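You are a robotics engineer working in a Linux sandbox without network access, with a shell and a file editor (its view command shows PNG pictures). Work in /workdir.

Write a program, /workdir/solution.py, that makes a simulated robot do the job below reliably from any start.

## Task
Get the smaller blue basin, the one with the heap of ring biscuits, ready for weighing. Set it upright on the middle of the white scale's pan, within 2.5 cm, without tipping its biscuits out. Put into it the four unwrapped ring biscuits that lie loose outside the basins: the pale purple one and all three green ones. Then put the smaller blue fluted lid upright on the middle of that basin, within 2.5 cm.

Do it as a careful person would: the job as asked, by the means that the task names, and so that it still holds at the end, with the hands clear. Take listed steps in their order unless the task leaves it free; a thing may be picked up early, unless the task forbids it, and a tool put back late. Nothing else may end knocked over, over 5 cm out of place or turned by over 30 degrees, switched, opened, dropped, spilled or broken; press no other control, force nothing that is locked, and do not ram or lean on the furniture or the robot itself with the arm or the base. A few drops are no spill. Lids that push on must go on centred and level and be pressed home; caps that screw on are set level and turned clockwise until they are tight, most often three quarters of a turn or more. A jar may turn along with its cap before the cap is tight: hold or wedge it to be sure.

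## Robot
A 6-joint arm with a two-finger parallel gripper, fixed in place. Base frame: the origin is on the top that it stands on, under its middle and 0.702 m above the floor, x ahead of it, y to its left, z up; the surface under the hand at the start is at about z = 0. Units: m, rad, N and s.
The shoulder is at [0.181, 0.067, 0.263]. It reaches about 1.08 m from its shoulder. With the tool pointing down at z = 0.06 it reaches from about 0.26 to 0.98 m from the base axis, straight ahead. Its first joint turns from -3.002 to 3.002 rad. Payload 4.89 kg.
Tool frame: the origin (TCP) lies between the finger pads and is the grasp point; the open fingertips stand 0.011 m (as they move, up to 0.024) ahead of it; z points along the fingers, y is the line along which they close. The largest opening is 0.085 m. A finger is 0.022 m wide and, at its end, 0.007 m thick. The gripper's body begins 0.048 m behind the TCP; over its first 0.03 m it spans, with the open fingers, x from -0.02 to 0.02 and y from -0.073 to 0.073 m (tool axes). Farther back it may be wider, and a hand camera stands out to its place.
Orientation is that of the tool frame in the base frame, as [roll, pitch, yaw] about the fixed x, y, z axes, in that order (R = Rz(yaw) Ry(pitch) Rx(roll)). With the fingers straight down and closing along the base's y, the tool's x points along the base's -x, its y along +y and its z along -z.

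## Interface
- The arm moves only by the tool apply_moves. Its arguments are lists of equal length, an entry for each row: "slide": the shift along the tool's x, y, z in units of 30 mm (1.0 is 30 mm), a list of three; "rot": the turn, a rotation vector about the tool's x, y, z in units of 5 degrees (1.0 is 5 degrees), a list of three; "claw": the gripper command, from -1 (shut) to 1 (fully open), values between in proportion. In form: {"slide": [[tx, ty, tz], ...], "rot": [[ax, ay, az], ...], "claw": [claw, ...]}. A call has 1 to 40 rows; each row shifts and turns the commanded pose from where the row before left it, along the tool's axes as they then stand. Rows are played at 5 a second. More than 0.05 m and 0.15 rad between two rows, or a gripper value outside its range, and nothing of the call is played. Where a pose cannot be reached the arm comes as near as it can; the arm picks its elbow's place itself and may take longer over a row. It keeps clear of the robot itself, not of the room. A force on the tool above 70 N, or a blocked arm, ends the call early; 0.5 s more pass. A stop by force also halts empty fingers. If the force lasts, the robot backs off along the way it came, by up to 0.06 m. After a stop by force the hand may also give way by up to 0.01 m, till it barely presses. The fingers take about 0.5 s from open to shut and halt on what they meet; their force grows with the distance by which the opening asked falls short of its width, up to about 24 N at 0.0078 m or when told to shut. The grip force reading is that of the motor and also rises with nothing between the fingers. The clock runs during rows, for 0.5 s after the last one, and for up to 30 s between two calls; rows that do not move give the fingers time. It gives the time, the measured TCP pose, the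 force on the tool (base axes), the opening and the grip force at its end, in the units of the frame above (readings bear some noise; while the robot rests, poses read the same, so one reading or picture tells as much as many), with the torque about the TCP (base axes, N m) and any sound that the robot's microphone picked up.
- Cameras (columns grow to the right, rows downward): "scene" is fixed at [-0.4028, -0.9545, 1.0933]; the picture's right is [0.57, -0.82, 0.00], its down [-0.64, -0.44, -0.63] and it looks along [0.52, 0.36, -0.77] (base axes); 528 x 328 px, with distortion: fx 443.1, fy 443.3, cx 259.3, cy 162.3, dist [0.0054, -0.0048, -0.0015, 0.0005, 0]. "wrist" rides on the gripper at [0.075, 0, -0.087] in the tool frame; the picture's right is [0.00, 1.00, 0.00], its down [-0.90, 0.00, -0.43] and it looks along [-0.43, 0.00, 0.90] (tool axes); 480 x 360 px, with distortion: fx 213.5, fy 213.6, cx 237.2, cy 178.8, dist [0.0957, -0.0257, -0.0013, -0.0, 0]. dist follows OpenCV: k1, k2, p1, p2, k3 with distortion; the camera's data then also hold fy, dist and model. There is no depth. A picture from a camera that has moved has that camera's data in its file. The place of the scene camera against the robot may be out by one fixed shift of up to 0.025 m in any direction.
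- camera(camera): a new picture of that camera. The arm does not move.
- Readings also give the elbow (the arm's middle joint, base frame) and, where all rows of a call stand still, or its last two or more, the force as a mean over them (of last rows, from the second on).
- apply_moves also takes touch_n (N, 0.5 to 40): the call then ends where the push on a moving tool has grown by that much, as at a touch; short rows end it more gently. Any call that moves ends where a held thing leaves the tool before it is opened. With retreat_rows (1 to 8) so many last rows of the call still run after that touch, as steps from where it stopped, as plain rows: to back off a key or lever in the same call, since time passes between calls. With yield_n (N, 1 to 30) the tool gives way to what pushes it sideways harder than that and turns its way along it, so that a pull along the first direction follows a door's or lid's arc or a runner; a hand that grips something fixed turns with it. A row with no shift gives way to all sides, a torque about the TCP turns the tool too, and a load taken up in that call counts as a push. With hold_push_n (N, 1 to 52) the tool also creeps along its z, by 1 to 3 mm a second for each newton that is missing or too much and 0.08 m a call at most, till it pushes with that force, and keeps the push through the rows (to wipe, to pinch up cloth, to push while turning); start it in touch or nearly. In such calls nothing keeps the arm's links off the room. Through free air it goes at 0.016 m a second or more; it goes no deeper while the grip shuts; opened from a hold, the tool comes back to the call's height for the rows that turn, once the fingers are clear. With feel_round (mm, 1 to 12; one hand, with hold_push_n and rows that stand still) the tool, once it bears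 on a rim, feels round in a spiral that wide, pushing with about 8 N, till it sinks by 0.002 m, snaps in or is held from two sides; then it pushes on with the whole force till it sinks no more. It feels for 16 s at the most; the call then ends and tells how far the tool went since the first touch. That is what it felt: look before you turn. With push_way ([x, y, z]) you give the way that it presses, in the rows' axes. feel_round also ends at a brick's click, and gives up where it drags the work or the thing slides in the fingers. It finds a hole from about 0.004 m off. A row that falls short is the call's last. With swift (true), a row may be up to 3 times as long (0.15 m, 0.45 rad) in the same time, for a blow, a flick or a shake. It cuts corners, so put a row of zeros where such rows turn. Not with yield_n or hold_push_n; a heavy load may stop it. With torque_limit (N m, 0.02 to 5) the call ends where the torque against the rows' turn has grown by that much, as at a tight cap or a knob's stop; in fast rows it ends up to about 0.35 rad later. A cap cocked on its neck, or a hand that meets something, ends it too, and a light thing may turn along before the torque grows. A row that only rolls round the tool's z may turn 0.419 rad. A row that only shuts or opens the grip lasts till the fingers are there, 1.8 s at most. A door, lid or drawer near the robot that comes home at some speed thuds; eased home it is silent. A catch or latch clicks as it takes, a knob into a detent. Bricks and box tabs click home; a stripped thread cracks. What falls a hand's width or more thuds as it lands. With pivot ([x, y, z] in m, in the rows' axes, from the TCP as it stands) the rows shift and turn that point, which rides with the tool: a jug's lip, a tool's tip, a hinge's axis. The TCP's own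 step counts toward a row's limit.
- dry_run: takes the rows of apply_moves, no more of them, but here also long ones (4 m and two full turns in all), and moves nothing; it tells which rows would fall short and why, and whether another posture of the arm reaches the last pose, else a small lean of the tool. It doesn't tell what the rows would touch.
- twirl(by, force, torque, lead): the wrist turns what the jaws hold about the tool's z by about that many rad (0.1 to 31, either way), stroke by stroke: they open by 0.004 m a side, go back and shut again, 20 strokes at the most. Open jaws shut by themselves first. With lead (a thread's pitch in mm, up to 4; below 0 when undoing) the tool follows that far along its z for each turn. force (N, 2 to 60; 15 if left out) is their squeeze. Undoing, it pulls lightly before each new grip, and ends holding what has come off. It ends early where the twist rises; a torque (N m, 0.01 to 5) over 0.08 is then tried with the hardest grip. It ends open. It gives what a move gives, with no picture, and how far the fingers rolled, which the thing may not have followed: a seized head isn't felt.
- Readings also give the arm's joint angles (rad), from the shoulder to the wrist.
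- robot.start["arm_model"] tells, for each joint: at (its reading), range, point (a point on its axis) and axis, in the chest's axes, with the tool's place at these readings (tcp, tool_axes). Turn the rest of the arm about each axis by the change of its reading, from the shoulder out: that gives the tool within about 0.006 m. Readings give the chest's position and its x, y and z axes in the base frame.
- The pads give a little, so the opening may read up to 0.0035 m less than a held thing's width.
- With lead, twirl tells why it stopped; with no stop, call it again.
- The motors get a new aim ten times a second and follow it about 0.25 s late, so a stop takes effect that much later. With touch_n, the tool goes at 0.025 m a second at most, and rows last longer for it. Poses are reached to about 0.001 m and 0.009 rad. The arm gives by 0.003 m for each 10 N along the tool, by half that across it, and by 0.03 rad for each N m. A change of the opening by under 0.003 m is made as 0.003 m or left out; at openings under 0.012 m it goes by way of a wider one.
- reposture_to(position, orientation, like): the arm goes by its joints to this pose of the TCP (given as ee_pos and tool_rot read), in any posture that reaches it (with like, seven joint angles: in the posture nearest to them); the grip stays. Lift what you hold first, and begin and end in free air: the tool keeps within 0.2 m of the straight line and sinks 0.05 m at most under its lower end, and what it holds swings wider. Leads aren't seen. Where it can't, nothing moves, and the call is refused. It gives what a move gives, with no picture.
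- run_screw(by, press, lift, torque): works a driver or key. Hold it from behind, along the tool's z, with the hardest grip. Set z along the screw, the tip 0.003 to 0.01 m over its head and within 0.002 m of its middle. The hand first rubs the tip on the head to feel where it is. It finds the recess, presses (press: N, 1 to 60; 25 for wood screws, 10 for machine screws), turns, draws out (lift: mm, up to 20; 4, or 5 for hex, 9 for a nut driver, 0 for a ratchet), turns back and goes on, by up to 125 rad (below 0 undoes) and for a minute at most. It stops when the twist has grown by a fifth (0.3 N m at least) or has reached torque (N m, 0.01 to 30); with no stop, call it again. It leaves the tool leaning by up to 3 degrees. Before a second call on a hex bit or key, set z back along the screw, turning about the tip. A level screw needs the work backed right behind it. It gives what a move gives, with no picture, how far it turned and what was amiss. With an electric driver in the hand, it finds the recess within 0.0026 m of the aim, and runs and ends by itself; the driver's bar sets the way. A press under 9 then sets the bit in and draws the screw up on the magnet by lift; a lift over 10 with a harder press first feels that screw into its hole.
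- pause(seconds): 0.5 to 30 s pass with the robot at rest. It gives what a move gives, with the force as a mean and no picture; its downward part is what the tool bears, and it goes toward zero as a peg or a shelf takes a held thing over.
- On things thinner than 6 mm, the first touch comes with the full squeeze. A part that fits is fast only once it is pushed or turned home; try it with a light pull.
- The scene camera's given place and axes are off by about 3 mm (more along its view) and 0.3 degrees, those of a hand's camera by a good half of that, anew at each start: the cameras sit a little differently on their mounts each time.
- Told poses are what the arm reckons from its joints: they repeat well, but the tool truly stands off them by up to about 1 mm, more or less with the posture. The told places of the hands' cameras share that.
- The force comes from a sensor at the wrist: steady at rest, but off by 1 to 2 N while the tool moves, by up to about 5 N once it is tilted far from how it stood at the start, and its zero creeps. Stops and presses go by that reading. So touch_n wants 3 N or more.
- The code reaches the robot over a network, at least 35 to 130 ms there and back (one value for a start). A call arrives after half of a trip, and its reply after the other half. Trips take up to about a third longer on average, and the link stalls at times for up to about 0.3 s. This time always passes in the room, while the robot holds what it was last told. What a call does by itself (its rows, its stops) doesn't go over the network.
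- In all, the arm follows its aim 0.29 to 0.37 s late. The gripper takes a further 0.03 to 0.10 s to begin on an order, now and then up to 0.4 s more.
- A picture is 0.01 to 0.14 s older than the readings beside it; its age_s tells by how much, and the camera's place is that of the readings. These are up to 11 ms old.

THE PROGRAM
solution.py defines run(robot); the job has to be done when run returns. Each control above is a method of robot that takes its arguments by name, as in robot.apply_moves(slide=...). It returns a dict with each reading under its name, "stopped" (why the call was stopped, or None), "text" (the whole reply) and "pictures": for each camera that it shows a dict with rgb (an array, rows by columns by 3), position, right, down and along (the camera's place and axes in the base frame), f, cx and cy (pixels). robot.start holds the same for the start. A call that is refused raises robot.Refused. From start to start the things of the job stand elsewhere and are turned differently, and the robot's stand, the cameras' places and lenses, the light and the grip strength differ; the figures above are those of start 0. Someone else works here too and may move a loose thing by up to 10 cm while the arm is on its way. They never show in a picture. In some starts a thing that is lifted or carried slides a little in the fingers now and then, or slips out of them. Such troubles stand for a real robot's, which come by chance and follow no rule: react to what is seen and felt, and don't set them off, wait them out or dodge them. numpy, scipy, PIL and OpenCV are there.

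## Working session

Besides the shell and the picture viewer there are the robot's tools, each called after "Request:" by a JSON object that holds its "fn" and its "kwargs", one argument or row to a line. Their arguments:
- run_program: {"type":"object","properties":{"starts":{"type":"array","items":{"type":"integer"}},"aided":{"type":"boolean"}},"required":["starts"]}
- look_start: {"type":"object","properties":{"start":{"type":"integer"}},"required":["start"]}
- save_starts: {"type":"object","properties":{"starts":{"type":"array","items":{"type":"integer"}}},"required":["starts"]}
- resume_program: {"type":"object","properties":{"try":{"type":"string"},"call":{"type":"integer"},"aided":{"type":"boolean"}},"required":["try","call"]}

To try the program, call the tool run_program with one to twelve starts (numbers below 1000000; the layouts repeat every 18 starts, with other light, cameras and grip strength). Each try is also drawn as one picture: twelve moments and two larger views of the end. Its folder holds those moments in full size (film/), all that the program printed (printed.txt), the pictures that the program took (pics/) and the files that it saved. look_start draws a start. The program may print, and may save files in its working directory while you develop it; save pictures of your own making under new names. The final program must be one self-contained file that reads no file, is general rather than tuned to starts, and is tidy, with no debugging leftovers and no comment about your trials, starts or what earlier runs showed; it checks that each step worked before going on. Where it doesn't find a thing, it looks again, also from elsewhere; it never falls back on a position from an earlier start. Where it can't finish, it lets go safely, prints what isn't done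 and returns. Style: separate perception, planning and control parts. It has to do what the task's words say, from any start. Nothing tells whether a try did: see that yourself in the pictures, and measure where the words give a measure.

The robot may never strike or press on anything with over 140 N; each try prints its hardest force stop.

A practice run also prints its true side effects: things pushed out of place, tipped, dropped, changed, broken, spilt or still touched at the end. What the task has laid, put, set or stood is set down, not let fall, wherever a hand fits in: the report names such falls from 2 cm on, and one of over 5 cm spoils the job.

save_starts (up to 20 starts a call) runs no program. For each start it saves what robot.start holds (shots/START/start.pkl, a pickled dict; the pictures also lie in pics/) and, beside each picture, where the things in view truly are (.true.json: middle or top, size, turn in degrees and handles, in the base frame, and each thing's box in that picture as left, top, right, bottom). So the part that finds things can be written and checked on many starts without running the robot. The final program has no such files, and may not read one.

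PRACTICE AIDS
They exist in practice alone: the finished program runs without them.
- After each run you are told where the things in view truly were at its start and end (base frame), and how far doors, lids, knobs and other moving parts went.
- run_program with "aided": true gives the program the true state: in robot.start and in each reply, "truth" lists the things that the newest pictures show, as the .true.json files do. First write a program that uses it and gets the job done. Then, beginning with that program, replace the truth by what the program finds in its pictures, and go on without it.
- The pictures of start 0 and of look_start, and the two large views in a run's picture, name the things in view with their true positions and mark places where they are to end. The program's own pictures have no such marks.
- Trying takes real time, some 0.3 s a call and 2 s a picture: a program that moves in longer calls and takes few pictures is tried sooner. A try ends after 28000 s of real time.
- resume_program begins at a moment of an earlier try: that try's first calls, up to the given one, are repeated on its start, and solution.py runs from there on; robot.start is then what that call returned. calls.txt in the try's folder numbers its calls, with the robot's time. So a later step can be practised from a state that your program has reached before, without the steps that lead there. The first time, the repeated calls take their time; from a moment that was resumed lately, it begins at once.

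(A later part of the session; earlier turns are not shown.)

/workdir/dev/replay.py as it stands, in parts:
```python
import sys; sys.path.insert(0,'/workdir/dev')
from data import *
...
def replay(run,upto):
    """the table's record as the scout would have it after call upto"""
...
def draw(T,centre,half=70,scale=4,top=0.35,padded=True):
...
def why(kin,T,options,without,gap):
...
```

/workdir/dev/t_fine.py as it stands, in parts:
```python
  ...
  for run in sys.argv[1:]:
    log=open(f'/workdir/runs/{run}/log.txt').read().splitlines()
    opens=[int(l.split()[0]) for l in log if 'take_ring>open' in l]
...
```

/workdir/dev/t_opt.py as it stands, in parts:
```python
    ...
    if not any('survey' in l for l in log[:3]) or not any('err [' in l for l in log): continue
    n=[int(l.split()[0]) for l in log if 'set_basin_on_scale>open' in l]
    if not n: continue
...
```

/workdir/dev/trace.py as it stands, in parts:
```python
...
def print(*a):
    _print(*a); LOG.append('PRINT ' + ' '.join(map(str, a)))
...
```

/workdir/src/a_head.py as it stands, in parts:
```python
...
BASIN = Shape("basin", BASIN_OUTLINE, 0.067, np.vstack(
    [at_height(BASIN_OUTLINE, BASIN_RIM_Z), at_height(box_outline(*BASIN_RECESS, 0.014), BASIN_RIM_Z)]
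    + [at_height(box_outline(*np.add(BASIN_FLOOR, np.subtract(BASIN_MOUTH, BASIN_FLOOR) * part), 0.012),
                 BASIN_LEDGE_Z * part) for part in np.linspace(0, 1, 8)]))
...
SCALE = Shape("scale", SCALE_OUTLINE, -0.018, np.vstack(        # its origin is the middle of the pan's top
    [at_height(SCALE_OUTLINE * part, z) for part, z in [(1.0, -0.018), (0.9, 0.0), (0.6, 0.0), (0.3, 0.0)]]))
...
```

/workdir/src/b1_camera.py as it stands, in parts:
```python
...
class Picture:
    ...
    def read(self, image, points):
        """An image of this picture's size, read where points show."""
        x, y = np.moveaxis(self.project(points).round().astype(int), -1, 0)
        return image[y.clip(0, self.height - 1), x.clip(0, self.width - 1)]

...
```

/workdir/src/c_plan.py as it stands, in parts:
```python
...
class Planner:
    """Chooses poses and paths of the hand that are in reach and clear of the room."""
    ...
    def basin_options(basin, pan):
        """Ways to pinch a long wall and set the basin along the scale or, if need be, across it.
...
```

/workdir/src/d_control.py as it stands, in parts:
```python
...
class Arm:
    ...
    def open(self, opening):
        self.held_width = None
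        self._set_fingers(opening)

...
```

```bash
cd /workdir && sed -n 1,62p runs/060_start400185/log.txt | cut -c1-210 | grep -v 'picture wrist' | sed 's/ F=.*//' ; cat > dev/t185.py <<'E'
import sys; sys.path.insert(0,'/workdir/dev')
from replay import *
run='060_start400185'
log=open(f'/workdir/runs/{run}/log.txt').read().splitlines()
n=[int(l.split()[0]) for l in log if 'set_basin_on_scale>open' in l]
ims=[]
for upto in (n[0],n[3]):
    kin,T,here=replay(run,upto)
    ims.append(draw(T,np.array([0.27,-0.6,0]),half=90,scale=4,top=0.2))
    w=why(kin,T,Planner.basin_options(T.places[BASIN],T.places[SCALE]),[BASIN],0.042)
    for i,d in enumerate(w):
        if d['ok'].all(): print(i,{k:v for k,v in d.items() if k in('hand','hb','link','lb','roll')})
cv2.imwrite('view/t185.png',np.hstack(ims))
E
python3 dev/t185.py
```

```text
1 picture scene ['survey', '_look_at_scene', 'picture']
   search scale (3.2s): [ 0.1497 -0.7785  0.043 ] yaw 15.3 tilt 0.0 match 0.93 err [-10.3  21.5   0. ] dyaw -0.7
   search basin (1.6s): [ 0.3641 -0.3966 -0.0023] yaw 134.5 tilt 0.0 match 0.93 err [-14.9   9.4  -2.3] dyaw -0.5
   search lid (6.3s): [ 0.3168 -0.7209  0.0019] yaw 132.6 tilt 0.0 match 0.76 err [-18.2   9.1  -4.1] dyaw 0.6
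   rings (1.0s): p [-0.44  -1.142  0.003] 2.05, p [-0.388 -1.162  0.003] 1.79, p [-0.279 -1.162  0.003] 1.72, p [-0.219 -1.254  0.003] 1.84, p [-0.176 -1.223  0.003] 1.94, p [-0.176 -1.092  0.003] 2.00, p [-0.1
3 t=13.8 <lambda>>survey>follow rows=4 p=[0.2204, -0.6066, 0.3997] rpy=[-180.0, 0.0, -180.0]
5 t=16.4 _take_pair>reach>follow rows=9 p=[0.1752, -0.7219, 0.4417] rpy=[-180.0, -12.0, -143.0]
7 t=18.4 _take_pair>go>follow rows=5 p=[0.2112, -0.7704, 0.4421] rpy=[-180.0, -12.0, -144.0]
   confirm scale (0.4s): [ 0.157  -0.8028  0.043 ] yaw 16.0 tilt 0.0 match 0.98 err [-3.  -2.8  0. ] dyaw -0.0
   search scale (0.4s): [ 0.157  -0.8028  0.043 ] yaw 16.0 tilt 0.0 match 0.98 err [-3.  -2.8  0. ] dyaw -0.0
   confirm lid (0.3s): [ 0.3325 -0.7336  0.0062] yaw 131.5 tilt 0.0 match 0.87 err [-2.5 -3.6  0.2] dyaw -0.5
   search lid (0.4s): [ 0.3325 -0.7336  0.0062] yaw 131.5 tilt 0.0 match 0.87 err [-2.5 -3.6  0.2] dyaw -0.5
   rings (0.9s): p [-0.039 -0.893  0.022] 2.06, g [ 0.032 -0.927  0.011] 1.49, p [ 0.043 -0.969  0.02 ] 1.56, g [ 0.209 -0.536  0.003] 0.15
10 t=22.7 _take_pair>reach>follow rows=7 p=[0.3729, -0.6868, 0.3976] rpy=[180.0, -13.0, -160.0]
12 t=24.5 _take_pair>go>follow rows=5 p=[0.3934, -0.7427, 0.3991] rpy=[180.0, -13.0, -160.0]
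   confirm lid (0.3s): [ 0.3328 -0.7329  0.007 ] yaw 131.5 tilt 0.0 match 0.90 err [-2.2 -2.9  1. ] dyaw -0.5
   search lid (0.3s): [ 0.3328 -0.7329  0.007 ] yaw 131.5 tilt 0.0 match 0.90 err [-2.2 -2.9  1. ] dyaw -0.5
   rings (0.8s): g [ 0.208 -0.537  0.007] -0.98
15 t=28.5 _take_pair>reach>follow rows=8 p=[0.2703, -0.5502, 0.3977] rpy=[-180.0, -12.0, -165.0]
17 t=30.3 _take_pair>go>follow rows=5 p=[0.2529, -0.4932, 0.3989] rpy=[-180.0, -12.0, -165.0]
   confirm lid (0.3s): [ 0.332  -0.7321  0.0071] yaw 131.8 tilt 0.0 match 0.88 err [-3.  -2.1  1.1] dyaw -0.2
   search lid (0.4s): [ 0.332  -0.7321  0.0071] yaw 131.8 tilt 0.0 match 0.88 err [-3.  -2.1  1.1] dyaw -0.2
   rings (0.8s): g [ 0.208 -0.536  0.006] -1.21, g [ 0.525 -0.457 -0.002] 0.48, g [ 0.574 -0.408 -0.003] 0.78
20 t=34.1 _take_pair>reach>follow rows=7 p=[0.4217, -0.4179, 0.3996] rpy=[-180.0, -12.0, -172.0]
22 t=35.9 _take_pair>go>follow rows=5 p=[0.4145, -0.3603, 0.3992] rpy=[180.0, -12.0, -173.0]
   confirm basin (0.5s): [ 0.3762 -0.4074  0.0049] yaw 135.0 tilt 0.0 match 0.96 err [-2.8 -1.4  4.9] dyaw -0.0
   search basin (0.6s): [ 0.3762 -0.4074  0.0049] yaw 135.0 tilt 0.0 match 0.96 err [-2.8 -1.4  4.9] dyaw -0.0
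   confirm lid (0.4s): [ 0.3321 -0.7326  0.0062] yaw 131.4 tilt 0.0 match 0.84 err [-2.9 -2.6  0.2] dyaw -0.6
   search lid (0.5s): [ 0.3321 -0.7326  0.0062] yaw 131.4 tilt 0.0 match 0.84 err [-2.9 -2.6  0.2] dyaw -0.6
   rings (1.0s): g [ 0.175 -0.029 -0.006] 1.95, g [ 0.208 -0.536  0.01 ] -1.71, p [ 0.508 -0.292  0.004] -0.02, g [ 0.522 -0.457  0.004] 0.15, g [ 0.572 -0.409  0.001] 0.55
25 t=40.7 _take_pair>reach>follow rows=7 p=[0.616, -0.375, 0.398] rpy=[180.0, -13.0, 171.0]
27 t=42.5 _take_pair>go>follow rows=5 p=[0.6064, -0.4352, 0.3997] rpy=[180.0, -12.0, 172.0]
   rings (0.8s): p [ 0.51  -0.291  0.003] -0.31, g [ 0.524 -0.456  0.002] -0.08, g [ 0.572 -0.408  0.002] 0.05, g [ 0.729 -0.811  0.003] 1.95
30 t=46.4 _take_pair>reach>follow rows=9 p=[0.435, -0.4093, 0.1734] rpy=[-180.0, -12.0, 158.0]
32 t=48.0 _take_pair>go>follow rows=4 p=[0.4191, -0.4472, 0.1738] rpy=[180.0, -12.0, 158.0]
   confirm basin (0.4s): [ 0.3778 -0.4062  0.0018] yaw 134.8 tilt 0.0 match 0.89 err [-1.2 -0.2  1.8] dyaw -0.2
   search basin (0.4s): [ 0.3778 -0.4062  0.0018] yaw 134.8 tilt 0.0 match 0.89 err [-1.2 -0.2  1.8] dyaw -0.2
34 t=50.2 _work_a_round>set_basin_on_scale>open rows=2 p=[0.4192, -0.4472, 0.1737] rpy=[180.0, -12.0, 158.0]
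PRINT Looking again, as there is no clear way for the arm.
35 t=51.6 _draw_back>_release>open rows=2 p=[0.4192, -0.4472, 0.1736] rpy=[180.0, -12.0, 158.0]
36 t=53.1 _draw_back>go>follow rows=4 p=[0.4292, -0.4512, 0.2225] rpy=[180.0, -12.0, 158.0]
38 t=54.8 _take_pair>reach>follow rows=4 p=[0.4205, -0.4458, 0.1706] rpy=[180.0, -12.0, 158.0]
40 t=56.4 _take_pair>go>follow rows=4 p=[0.4361, -0.4073, 0.1702] rpy=[180.0, -12.0, 158.0]
   confirm basin (0.4s): [ 0.3776 -0.4064  0.0017] yaw 134.7 tilt 0.0 match 0.87 err [-1.4 -0.4  1.7] dyaw -0.3
   search basin (0.5s): [ 0.3776 -0.4064  0.0017] yaw 134.7 tilt 0.0 match 0.87 err [-1.4 -0.4  1.7] dyaw -0.3
42 t=58.6 _work_a_round>set_basin_on_scale>open rows=2 p=[0.4361, -0.4074, 0.17] rpy=[-180.0, -12.0, 158.0]
PRINT Looking again, as there is no clear way for the arm.
43 t=60.1 _draw_back>_release>open rows=2 p=[0.4361, -0.4074, 0.17] rpy=[-180.0, -12.0, 158.0]
4 {'roll': array([1.4, 1.3, 2.5, 2.5]), 'hand': array([0.064, 0.009, 0.02 , 0.076]), 'hb': array([2, 3, 0, 2]), 'link': array([0.087, 0.087, 0.087, 0.087]), 'lb': array([0, 0, 0, 0])}
6 {'roll': array([ 1.4,  1.3, -0.1, -0. ]), 'hand': array([0.064, 0.009, 0.02 , 0.076]), 'hb': array([2, 3, 2, 0]), 'link': array([0.087, 0.087, 0.087, 0.087]), 'lb': array([0, 0, 0, 0])}
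7 {'roll': array([ 1.4,  1.3, -1.9, -2. ]), 'hand': array([0.064, 0.009, 0.023, 0.072]), 'hb': array([2, 3, 2, 0]), 'link': array([0.087, 0.087, 0.087, 0.087]), 'lb': array([0, 0, 0, 0])}
12 {'roll': array([-1.8, -1.8, -0.6, -0.7]), 'hand': array([0.064, 0.009, 0.02 , 0.076]), 'hb': array([1, 0, 3, 1]), 'link': array([0.087, 0.087, 0.087, 0.087]), 'lb': array([0, 0, 0, 0])}
15 {'roll': array([-1.8, -1.8,  1.2,  1.2]), 'hand': array([0.064, 0.009, 0.023, 0.072]), 'hb': array([1, 0, 1, 3]), 'link': array([0.087, 0.087, 0.087, 0.087]), 'lb': array([0, 0, 0, 0])}
4 {'roll': array([1.4, 1.3, 2.5, 2.5]), 'hand': array([0.064, 0.008, 0.02 , 0.076]), 'hb': array([2, 3, 0, 2]), 'link': array([0.087, 0.087, 0.087, 0.087]), 'lb': array([0, 0, 0, 0])}
6 {'roll': array([ 1.4,  1.3, -0.1, -0. ]), 'hand': array([0.064, 0.008, 0.02 , 0.076]), 'hb': array([2, 3, 2, 0]), 'link': array([0.087, 0.087, 0.087, 0.087]), 'lb': array([0, 0, 0, 0])}
7 {'roll': array([ 1.4,  1.3, -1.9, -2. ]), 'hand': array([0.064, 0.008, 0.023, 0.072]), 'hb': array([2, 3, 2, 0]), 'link': array([0.087, 0.087, 0.087, 0.087]), 'lb': array([0, 0, 0, 0])}
12 {'roll': array([-1.8, -1.8, -0.6, -0.7]), 'hand': array([0.064, 0.008, 0.02 , 0.076]), 'hb': array([1, 0, 3, 1]), 'link': array([0.087, 0.087, 0.087, 0.087]), 'lb': array([0, 0, 0, 0])}
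15 {'roll': array([-1.8, -1.8,  1.2,  1.2]), 'hand': array([0.064, 0.008, 0.023, 0.072]), 'hb': array([1, 0, 1, 3]), 'link': array([0.087, 0.087, 0.087, 0.087]), 'lb': array([0, 0, 0, 0])}
```

View /workdir/view/t185.png

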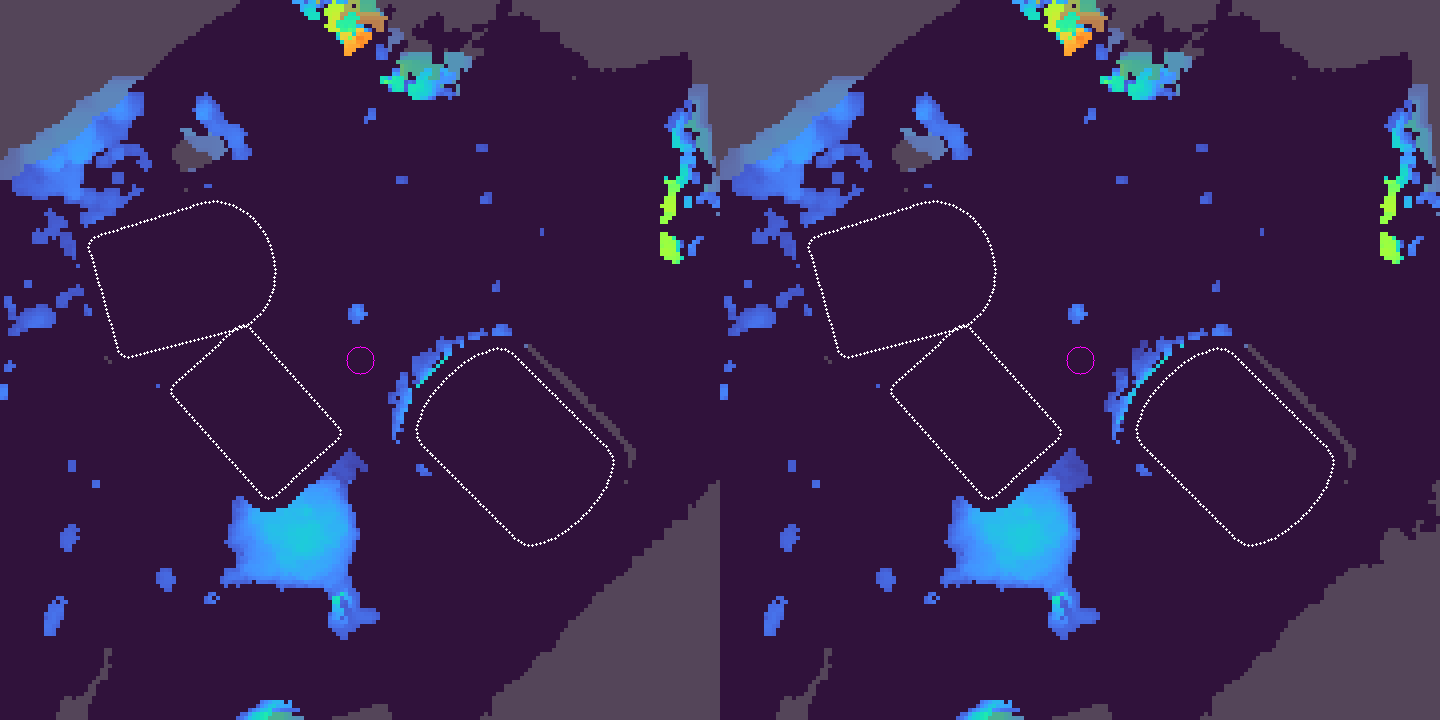

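```bash
cd /workdir && ls && wc -l src/*.py && cat dev/t185.py && cat dev/replay.py
```

```text
build.sh
dev
faults.sh
pics
runs
shots
solution.py
src
start0
view
  221 src/a_head.py
  202 src/b1_camera.py
  296 src/b2_finders.py
   77 src/b3_table.py
  316 src/c_plan.py
  153 src/d_control.py
  449 src/e_job.py
 1714 total
import sys; sys.path.insert(0,'/workdir/dev')
from replay import *
run='060_start400185'
log=open(f'/workdir/runs/{run}/log.txt').read().splitlines()
n=[int(l.split()[0]) for l in log if 'set_basin_on_scale>open' in l]
ims=[]
for upto in (n[0],n[3]):
    kin,T,here=replay(run,upto)
    ims.append(draw(T,np.array([0.27,-0.6,0]),half=90,scale=4,top=0.2))
    w=why(kin,T,Planner.basin_options(T.places[BASIN],T.places[SCALE]),[BASIN],0.042)
    for i,d in enumerate(w):
        if d['ok'].all(): print(i,{k:v for k,v in d.items() if k in('hand','hb','link','lb','roll')})
cv2.imwrite('view/t185.png',np.hstack(ims))
import sys; sys.path.insert(0,'/workdir/dev')
from data import *
import solution as S
def replay(run,upto):
    """the table's record as the scout would have it after call upto"""
    k=int(run.split('start')[1]); kin=Kinematics(pickle.load(open(f'/workdir/shots/{k%18}/start.pkl','rb')))
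    T=Table(); sc=Scout(None,Planner(kin),None,T)
    for g in groups(run):
        if g[0].n>upto: break
        if len(g)==2:
            for sh in (SCALE,BASIN,LID):
                f=true_frame(sh,g[1].truth)
                if f and (g[0].who[0]=='_check' or sh not in T.places): T.note(sh,f)
            if g[0].camera.origin[2]>0.42 or g[0].who[0]=='_check_ring': sc._note_rings(g)
            pts,noise=stereo_points(*g); T.absorb(g[0],pts,noise)
            if g[0].who[0]=='_check' and BASIN in T.places and g[0].shows(T.places[BASIN].origin): T.heap=Heap.seen(T.places[BASIN],g[0],pts,noise)
        elif g[0].cam=='scene':
            for sh in (SCALE,BASIN,LID):
                f=true_frame(sh,g[0].truth)
                if f and sh not in T.places: T.note(sh,f)
        last=g[-1]
    return kin,T,Frame(np.array(last.d['ee_pos']),Rotation.from_euler('xyz',last.d['tool_rot']).as_matrix())
def draw(T,centre,half=70,scale=4,top=0.35,padded=True):
    H=(T.relief.padded() if padded else T.relief).heights; c=T.relief._cells(centre); sl=np.s_[c[0]-half:c[0]+half,c[1]-half:c[1]+half]
    im=cv2.applyColorMap((H[sl]/top*255).clip(0,255).astype(np.uint8),cv2.COLORMAP_TURBO); u=np.isinf(T.relief.noise[sl]); im[u]=im[u]//2+60
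    im=cv2.resize(im,None,fx=scale,fy=scale,interpolation=0)
    px=lambda q:(int(((q[1]+1.3)/.005-c[1]+half)*scale),int(((q[0]+1.3)/.005-c[0]+half)*scale))
    for sh,f in T.places.items():
        for q in sh.edge(f): cv2.circle(im,px(q),1,(255,255,255),-1)
    cv2.circle(im,px(centre),int(0.018/.005*scale),(255,0,255),1)
    return im
def why(kin,T,options,without,gap):
    pl=Planner(kin); ob=Obstacles(T.relief.padded(),T.solids(*without)); balls=hand_balls(gap); out=[]
    for c,frames in options:
        P=np.array([kin.encode(f) for f in frames]); ok,roll,links=kin.solve(P)
        hand=P[:,None,:3]+balls[:,:3]@kin.axes(P).transpose(0,2,1)
        h=ob.distance(hand)-balls[:,3]; l=ob.distance(links)-LINK_RADIUS-0.015
        out.append(dict(cost=c,ok=ok,roll=roll.round(1),hand=h.min(1).round(3),hb=h.argmin(1),link=l.min(1).round(3),lb=l.argmin(1),swing=kin.swing(links[:,1]).round(2),room=min(h.min(),l.min()) if ok.all() else -9,P=P))
    return out
```

```bash
cd /workdir && cat src/c_plan.py
```

```text
# ======================================================================================
# Planning
# ======================================================================================

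class Kinematics:
    """The arm in the posture that it starts in: elbow up, wrist short of the tool.

    Tool poses are handled as rows of x, y, z, yaw and the two level parts of the lean.
    Their yaw is unwound so that a blend of two rows keeps off the last joint's stops.
    """
    STRETCH_RESERVE = 0.009
    ROLL_RESERVE = 0.2

    def __init__(self, start):
        model = start["arm_model"]
        points = np.add(model["point"], start["chest position"])
        tcp = np.add(model["tcp"], start["chest position"])
        left, last_axis = np.array(model["axis"][1]), np.array(model["axis"][6])
        self.base = np.array([points[0, 0], points[0, 1], points[1, 2]])
        self.upper_arm = norm(np.cross(points[3] - points[1], left))
        self.forearm = norm(np.cross(points[4] - points[3], left))
        self.forearm_offset = (points[4] - self.base) @ left
        self.wrist_offset = (points[5] - self.base) @ left
        self.wrist_link = norm(np.cross(points[6] - points[5], last_axis))
        self.hand_length = (tcp - points[5]) @ last_axis
        self.roll_limit = model["range"][6][1] - self.ROLL_RESERVE

    def bearing(self, point):
        """The direction of a point from the first joint."""
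        return np.arctan2(point[..., 1] - self.base[1], point[..., 0] - self.base[0])

    def swing(self, wrist):
        """The first joint's angle for a place of the wrist."""
        distance = np.maximum(norm((wrist - self.base)[..., :2]), self.wrist_offset)
        return self.bearing(wrist) - np.arcsin(self.wrist_offset / distance)

    @staticmethod
    def least_swing(elbow_out, wrist_out):
        """How far the arm may swing toward the post on its stand, by how far out its bulky joints are."""
        return np.maximum(np.interp(elbow_out, (0.085, 0.12, 0.185, 0.29, 0.33), (-1.985, -1.88, -1.88, -2.04, -2.15)),
                          np.interp(wrist_out, (0.29, 0.4), (-1.835, -2.15)))

    def encode(self, frame):
        fingers = frame.axes[:, 2]
        lean = fingers[:2] / np.sinc(np.arccos(np.clip(-fingers[2], -1, 1)) / np.pi)
        upright = turn([-lean[1], lean[0], 0]) @ frame.axes
        neutral = self.swing(frame.origin - self.hand_length * fingers) + np.pi
        yaw = neutral + wrapped(np.arctan2(upright[1, 0], upright[0, 0]) - neutral)
        return np.array([*frame.origin, yaw, *lean])

    @staticmethod
    def axes(poses):
        lean = np.stack([poses[..., 5], -poses[..., 4], np.zeros_like(poses[..., 4])], axis=-1)
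        return turn(lean) @ turn(poses[..., 3:4] * UP) @ np.diag([1.0, -1.0, -1.0])

    def solve(self, poses):
        """For each pose: whether it is in reach, the last joint's angle, and balls round the links."""
        axes = self.axes(poses)
        fingers = axes[..., 2]
        wrist = poses[:, :3] - self.hand_length * fingers
        swing = self.swing(wrist)
        ahead, left = heading(swing), heading(swing + np.pi / 2)
        link = np.cross(fingers, left)
        link /= norm(link)[:, None]
        bend = wrist - self.wrist_link * link
        forearm_end = bend - (self.wrist_offset - self.forearm_offset) * left
        out, up = np.sum((bend - self.base) * ahead, axis=1), bend[:, 2] - self.base[2]
        span = np.hypot(out, up)
        cosine = (self.upper_arm ** 2 + span ** 2 - self.forearm ** 2) / (2 * self.upper_arm * span)
        rise = np.arctan2(up, out) + np.arccos(np.clip(cosine, -1, 1))
        elbow = (self.base + self.forearm_offset * left
                 + self.upper_arm * (np.cos(rise)[:, None] * ahead + np.sin(rise)[:, None] * UP))
        plain_roll = swing + np.pi - poses[:, 3]
        roll = np.arctan2(np.sum(link * axes[..., 1], axis=1), -np.sum(link * axes[..., 0], axis=1))
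        roll = plain_roll + wrapped(roll - plain_roll)
        in_reach = ((span < self.upper_arm + self.forearm - self.STRETCH_RESERVE) & (out > 0.14) & (span > 0.17)
                    & (np.abs(roll) < self.roll_limit) & (swing > self.least_swing(self.upper_arm * np.cos(rise), out)))
        centres = [wrist + 0.05 * fingers, wrist, wrist - 0.02 * fingers, (wrist + bend) / 2, bend,
                   bend - 0.02 * link, (bend + forearm_end) / 2, forearm_end - 0.02 * left]
        centres += [forearm_end + part * (elbow - forearm_end) for part in np.linspace(0, 0.75, 6)]
        return in_reach, roll, np.stack(centres, axis=1)


LINK_RADIUS = 0.048
HOVER = 0.06        # how far the hand stands off the basin or lid before it grips and after it lets go


def hand_balls(opening):
    """Balls (x, y, z, radius in the tool frame) that cover the gripper and its camera."""
    pad, tip = opening / 2, fingertip_reach(opening)
    finger = [(0.007, pad + 0.004, tip - 0.004, 0.0045), (0.006, pad + 0.005, tip - 0.018, 0.006),
              (0.005, pad + 0.010, tip - 0.034, 0.010), (0.006, pad + 0.020, tip - 0.051, 0.013),
              (0.005, 0.042 + pad / 3, tip - 0.070, 0.015), (0.003, 0.055, -0.068, 0.018)]
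    balls = [(sx * x, sy * y, z, radius) for x, y, z, radius in finger for sx in (1, -1) for sy in (1, -1)]
    return np.array(balls + [(0, 0, -0.07, 0.025), (0, 0, -0.11, 0.045), (0, 0, -0.15, 0.048),
                             (0.078, 0, -0.097, 0.025), (0.05, 0, -0.125, 0.02), (-0.045, 0, -0.11, 0.03)])


@dataclass
class Load:
    """A thing in the hand: its frame there, and the tool's frames where it was taken and where it can stand."""
    shape: Shape
    in_hand: Frame
    taken_at: Frame
    colour: str = "blue"
    bound_for: Frame = None

    def shell(self, tool):
        return (tool @ self.in_hand).place(self.shape.shell)

    def balls(self):
        points = self.in_hand.place(self.shape.shell[::3])
        return np.column_stack([points, np.full(len(points), 0.003)])


class Obstacles:
    """What stands on the table, for asking how near a ball comes to it."""

    def __init__(self, relief, extra=()):
        self.relief = relief
        self.tree = cKDTree(np.vstack([relief.surface_points(), [[0.0, 0.0, -1.0]], *extra]))

    def distance(self, points):
        near = self.tree.query(points, distance_upper_bound=0.15)[0].clip(max=0.15)
        top = self.relief.height_at(points)
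        return np.where((top > 0) & (points[..., 2] < top), -near, near)

    def crowding(self, points):
        """For each point as seen from above, from zero to one: how little bare table there is round it."""
        return np.maximum(self.relief.crowding(points), self.tree.query(at_height(points, 0.03))[0] < 0.03)


class Planner:
    """Chooses poses and paths of the hand that are in reach and clear of the room."""
    RISES = np.concatenate([np.arange(0, 0.12, 0.01), np.arange(0.12, 0.42, 0.03)])

    def __init__(self, kinematics):
        self.kinematics = kinematics

    def clearance(self, poses, balls, obstacles):
        """The room left round hand and arm at each pose; minus infinity where it is out of reach.

        The links feel no touch, so only a part of their room counts.
        """
        in_reach, _, links = self.kinematics.solve(poses)
        hand = poses[:, None, :3] + balls[:, :3] @ self.kinematics.axes(poses).transpose(0, 2, 1)
        spare = obstacles.distance(links).min(axis=1) - LINK_RADIUS
        room = np.minimum((obstacles.distance(hand) - balls[:, 3]).min(axis=1),
                          np.maximum(spare - 0.015, spare / 2 - 0.003))
        return np.where(in_reach, room, -np.inf)

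    def rank(self, start, options, balls, obstacles, margin):
        """Sort options, each a cost and the frames that it passes, and drop the impossible ones.

        Too little room, much turning and the last joint's stops add to the cost.
        """
        poses = np.array([[self.kinematics.encode(frame) for frame in frames] for _, frames in options])
        room = self.clearance(poses.reshape(-1, 6), balls, obstacles).reshape(len(options), -1).min(axis=1)
        roll = np.abs(self.kinematics.solve(poses.reshape(-1, 6))[1]).reshape(len(options), -1).max(axis=1)
        here = self.kinematics.encode(start)
        turning = np.abs(np.diff(poses[..., 3], prepend=here[3])).sum(axis=1)
        costs = ([cost for cost, _ in options] + 5 * np.clip(1 - room / margin, 0, None) + 0.04 * roll ** 2
                 + 0.15 * turning + 0.5 * norm(poses[:, 0, :3] - here[:3]))
        return [options[k][1] for k in np.argsort(costs) if room[k] > 0]

    def routes(self, start, goal, balls, obstacles, margin, carrying=False):
        """Paths of poses that rise just enough to clear what lies between two frames, the best first.

        A load stays low, and over bare table where a modest detour allows it.
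        """
        first, last = self.kinematics.encode(start), self.kinematics.encode(goal)
        chord = last - first
        count = int(max(norm(chord[:3]) / 0.02, norm(chord[3:]) / 0.1, 1)) + 1
        parts = np.linspace(0, 1, count + 1)[:, None]
        sideways = np.array([-chord[1], chord[0], 0, 0, 0, 0])
        ends = self.clearance(np.array([first, last]), balls, obstacles).clip(0, margin) - 1e-6
        found = []
        for bow in (0, 0.12, -0.12, 0.24, -0.24, 0.36, -0.36):
            line = first + parts * chord + bow * 4 * parts * (1 - parts) * sideways
            if carrying:
                line[1:-1, 2] = min(first[2], last[2])
            along = np.concatenate([[0], np.cumsum(norm(np.diff(line[:, :2], axis=0)))])
            wanted = np.minimum(margin, np.minimum(ends[0] + along, ends[1] + along[-1] - along))
            path = self._raised(line, along, wanted, balls, obstacles)
            if path is not None:
                cost = (along[-1] + 2 * np.mean(path[:, 2] - line[:, 2])
                        + 2 * carrying * obstacles.crowding(line[:, :2]).mean())
                found.append((cost, np.vstack([first, path, last])))
        return [path for _, path in sorted(found, key=lambda route: route[0])]

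    def _raised(self, line, along, wanted, balls, obstacles):
        """The line with each pose raised till it has the wanted room, evened out to gentle slopes."""
        need = np.full(len(line), np.nan)
        need[[0, -1]] = 0
        for rise in self.RISES:
            left = np.flatnonzero(np.isnan(need))
            if not len(left):
                break
            room = self.clearance(line[left] + rise * np.eye(6)[2], balls, obstacles)
            need[left[room >= wanted[left]]] = rise
        if np.isnan(need).any():
            return None
        heights = np.maximum(line[:, 2], ndimage.maximum_filter1d((line[:, 2] + need) * (need > 0), 3))
        path = line.copy()
        path[:, 2] = (heights - np.abs(along[:, None] - along)).max(axis=1)
        return path if self.kinematics.solve(path)[0][1:-1].all() else None

    def view_options(self, target, height, baseline):
        """Pairs of tool frames, side by side, from which the hand camera looks down at a target."""
        above_axis = np.radians(13)
        options = []
        for yaw in self.kinematics.bearing(target) + np.pi + np.radians(np.arange(-120, 121, 30)):
            for slant in np.radians([0, 10, 20, 30, 40]):
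                frame = hand_frame(np.zeros(3), yaw, CAMERA_SLANT - above_axis - slant)
                camera = target + height * (np.tan(slant) * heading(yaw) + UP)
                frame = frame.shifted(camera - frame.place(CAMERA_PLACE))
                sides = [frame.shifted(way * baseline / 2 * frame.axes[:, 1]) for way in (1, -1)]
                options += [(3 * slant ** 2, sides), (3 * slant ** 2, sides[::-1])]
        return options

    @staticmethod
    def ring_options(ring, failed_grips):
        """Ways to take a ring by its outside, from the hover frame down to the gripping frame.

        The hand leans only about the line along which it shuts, so the pads stay upright,
        and the lower corner of the fingertips ends just over the table. It can lean farthest
        with the camera on top. Shutting along the line of a grip that has failed costs more.
        """
        options = []
        for pitch in np.radians([0, 8, -8, 16, -16, 24, -24, 32, -32, 38, -38, 44, 50]):
            sine, cosine = abs(np.sin(pitch)), np.cos(pitch)
            across = min(0.012 * sine, 0.006)
            behind_tip = (RING.edge_z - 0.002 - (0.011 - across) * sine) / cosine
            contact = [np.sign(pitch) * -across, 0, fingertip_reach(2 * RING_RADIUS) - behind_tip]
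            for yaw in np.radians(np.arange(0, 360, 15)):
                frame = hand_frame(np.zeros(3), yaw, pitch)
                grip = frame.shifted(ring.place(RING.edge_z * UP) - frame.place(contact))
                cost = 4 * pitch ** 2 + sum(1.5 * (grip.axes[:, 1] @ old.axes[:, 1]) ** 8 for old in failed_grips)
                options.append((cost, [grip.backed_off(0.05), grip.backed_off(0.025), grip.shifted(0.03 * UP), grip]))
        return options

    @staticmethod
    def basin_options(basin, pan):
        """Ways to pinch a long wall and set the basin along the scale or, if need be, across it.

        The outer fingertip props the wall from under the flange, so the basin cannot droop.
        Each way goes through the hover and gripping frames, the frame at the scale and the retreat from it.
        """
        options = []
        for way in (1, -1):
            pinch = hand_frame(BASIN_PINCH, way * np.pi / 2, roll=way * BASIN_PINCH_LEAN)
            for wall in (Frame.level(np.zeros(3), 0), HALF_TURN):
                for quarter in range(4):
                    grip = basin @ wall @ pinch
                    berth = pan @ Frame.level(np.zeros(3), quarter * np.pi / 2) @ wall @ pinch
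                    options.append((6 * (quarter % 2), [grip.backed_off(HOVER), grip, berth, berth.backed_off(HOVER)]))
        return options

    @staticmethod
    def lid_options(lid, basin):
        """Ways to take the lid's knob and seat the lid, through the same four frames."""
        knob = (LID_DOME_Z + fingertip_reach(LID_KNOB_WIDTH)) * UP
        seat = basin.shifted(BASIN_LEDGE_Z * basin.axes[:, 2])
        options = []
        for quarter in range(4):
            pinch = hand_frame(knob, quarter * np.pi / 2)
            grip = lid @ pinch
            for berth in (seat @ pinch, seat @ HALF_TURN @ pinch):
                options.append((0.5 * (quarter % 2), [grip.backed_off(HOVER), grip, berth, berth.backed_off(HOVER)]))
        return options

    @staticmethod
    def way_out(lid, basin):
        """The level shift that takes the lid out from under the basin's flange."""
        away = (lid.origin - basin.origin) * (1, 1, 0)
        for shift in np.arange(0, 0.1, 0.004)[:, None] * away / max(norm(away), 1e-6):
            if outside_box(basin.local(LID.edge(lid) + shift), BASIN.halves).min() > 0.01:
                return shift
        return np.zeros(3)

    @staticmethod
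    def resting_options(here, load):
        """Ways to set a load down between here and where it was taken, or where it is bound; the nearer the better."""
        options, taken_at = [], load.taken_at
        if load.bound_for:
            over = load.bound_for.shifted(0.06 * UP)
            options.append((8 * norm(load.bound_for.origin - here.origin), [over, over]))
        for part in np.linspace(0, 1, 11):
            bend = Rotation.from_matrix(taken_at.axes @ here.axes.T).as_rotvec()
            place = taken_at.origin + (1 - part) * (here.origin - taken_at.origin) * (1, 1, 0)
            rest = Frame(place + 0.012 * UP, turn(part * bend) @ here.axes)
            options.append((3 * part, [rest.shifted(0.04 * UP), rest]))
        return options

    @staticmethod
    def drop_options(basin, heap, ring_in_hand):
        """Ways to set a held ring down on the heap; the lower it comes to lie, the better."""
        pad = RING_RADIUS + 0.005
        tips = [(x, y, fingertip_reach(2 * RING_RADIUS)) for x in (-0.008, 0.008) for y in (-pad, pad)]
        options = []
        for way in (1, -1):
            for along in np.linspace(-0.05, 0.05, 11):
                lean = way * np.clip(6 * (abs(along) - 0.02), 0, None) * np.sign(along)
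                hand = hand_frame(np.zeros(3), np.arccos(way), roll=lean)
                ring = hand @ ring_in_hand
                lowest = np.vstack([ring.place(RING.shell), hand.place(tips)])
                middle = ring.place(RING.edge_z * UP)
                for across in np.linspace(-0.027, 0.027, 7):
                    shift = np.array([across - middle[0], along - middle[1], 0])
                    floor = np.maximum(heap.height_at(lowest + shift), BASIN_FLOOR_Z)
                    rest = hand.shifted(shift + UP * (np.max(floor - lowest[:, 2]) + 0.002))
                    over = rest.shifted(UP * (BASIN_RIM_Z + 0.02 - rest.origin[2] - lowest[:, 2].min()))
                    options.append((150 * (rest.origin[2] + middle[2]) + 2 * lean ** 2, [basin @ over, basin @ rest]))
        return options
```

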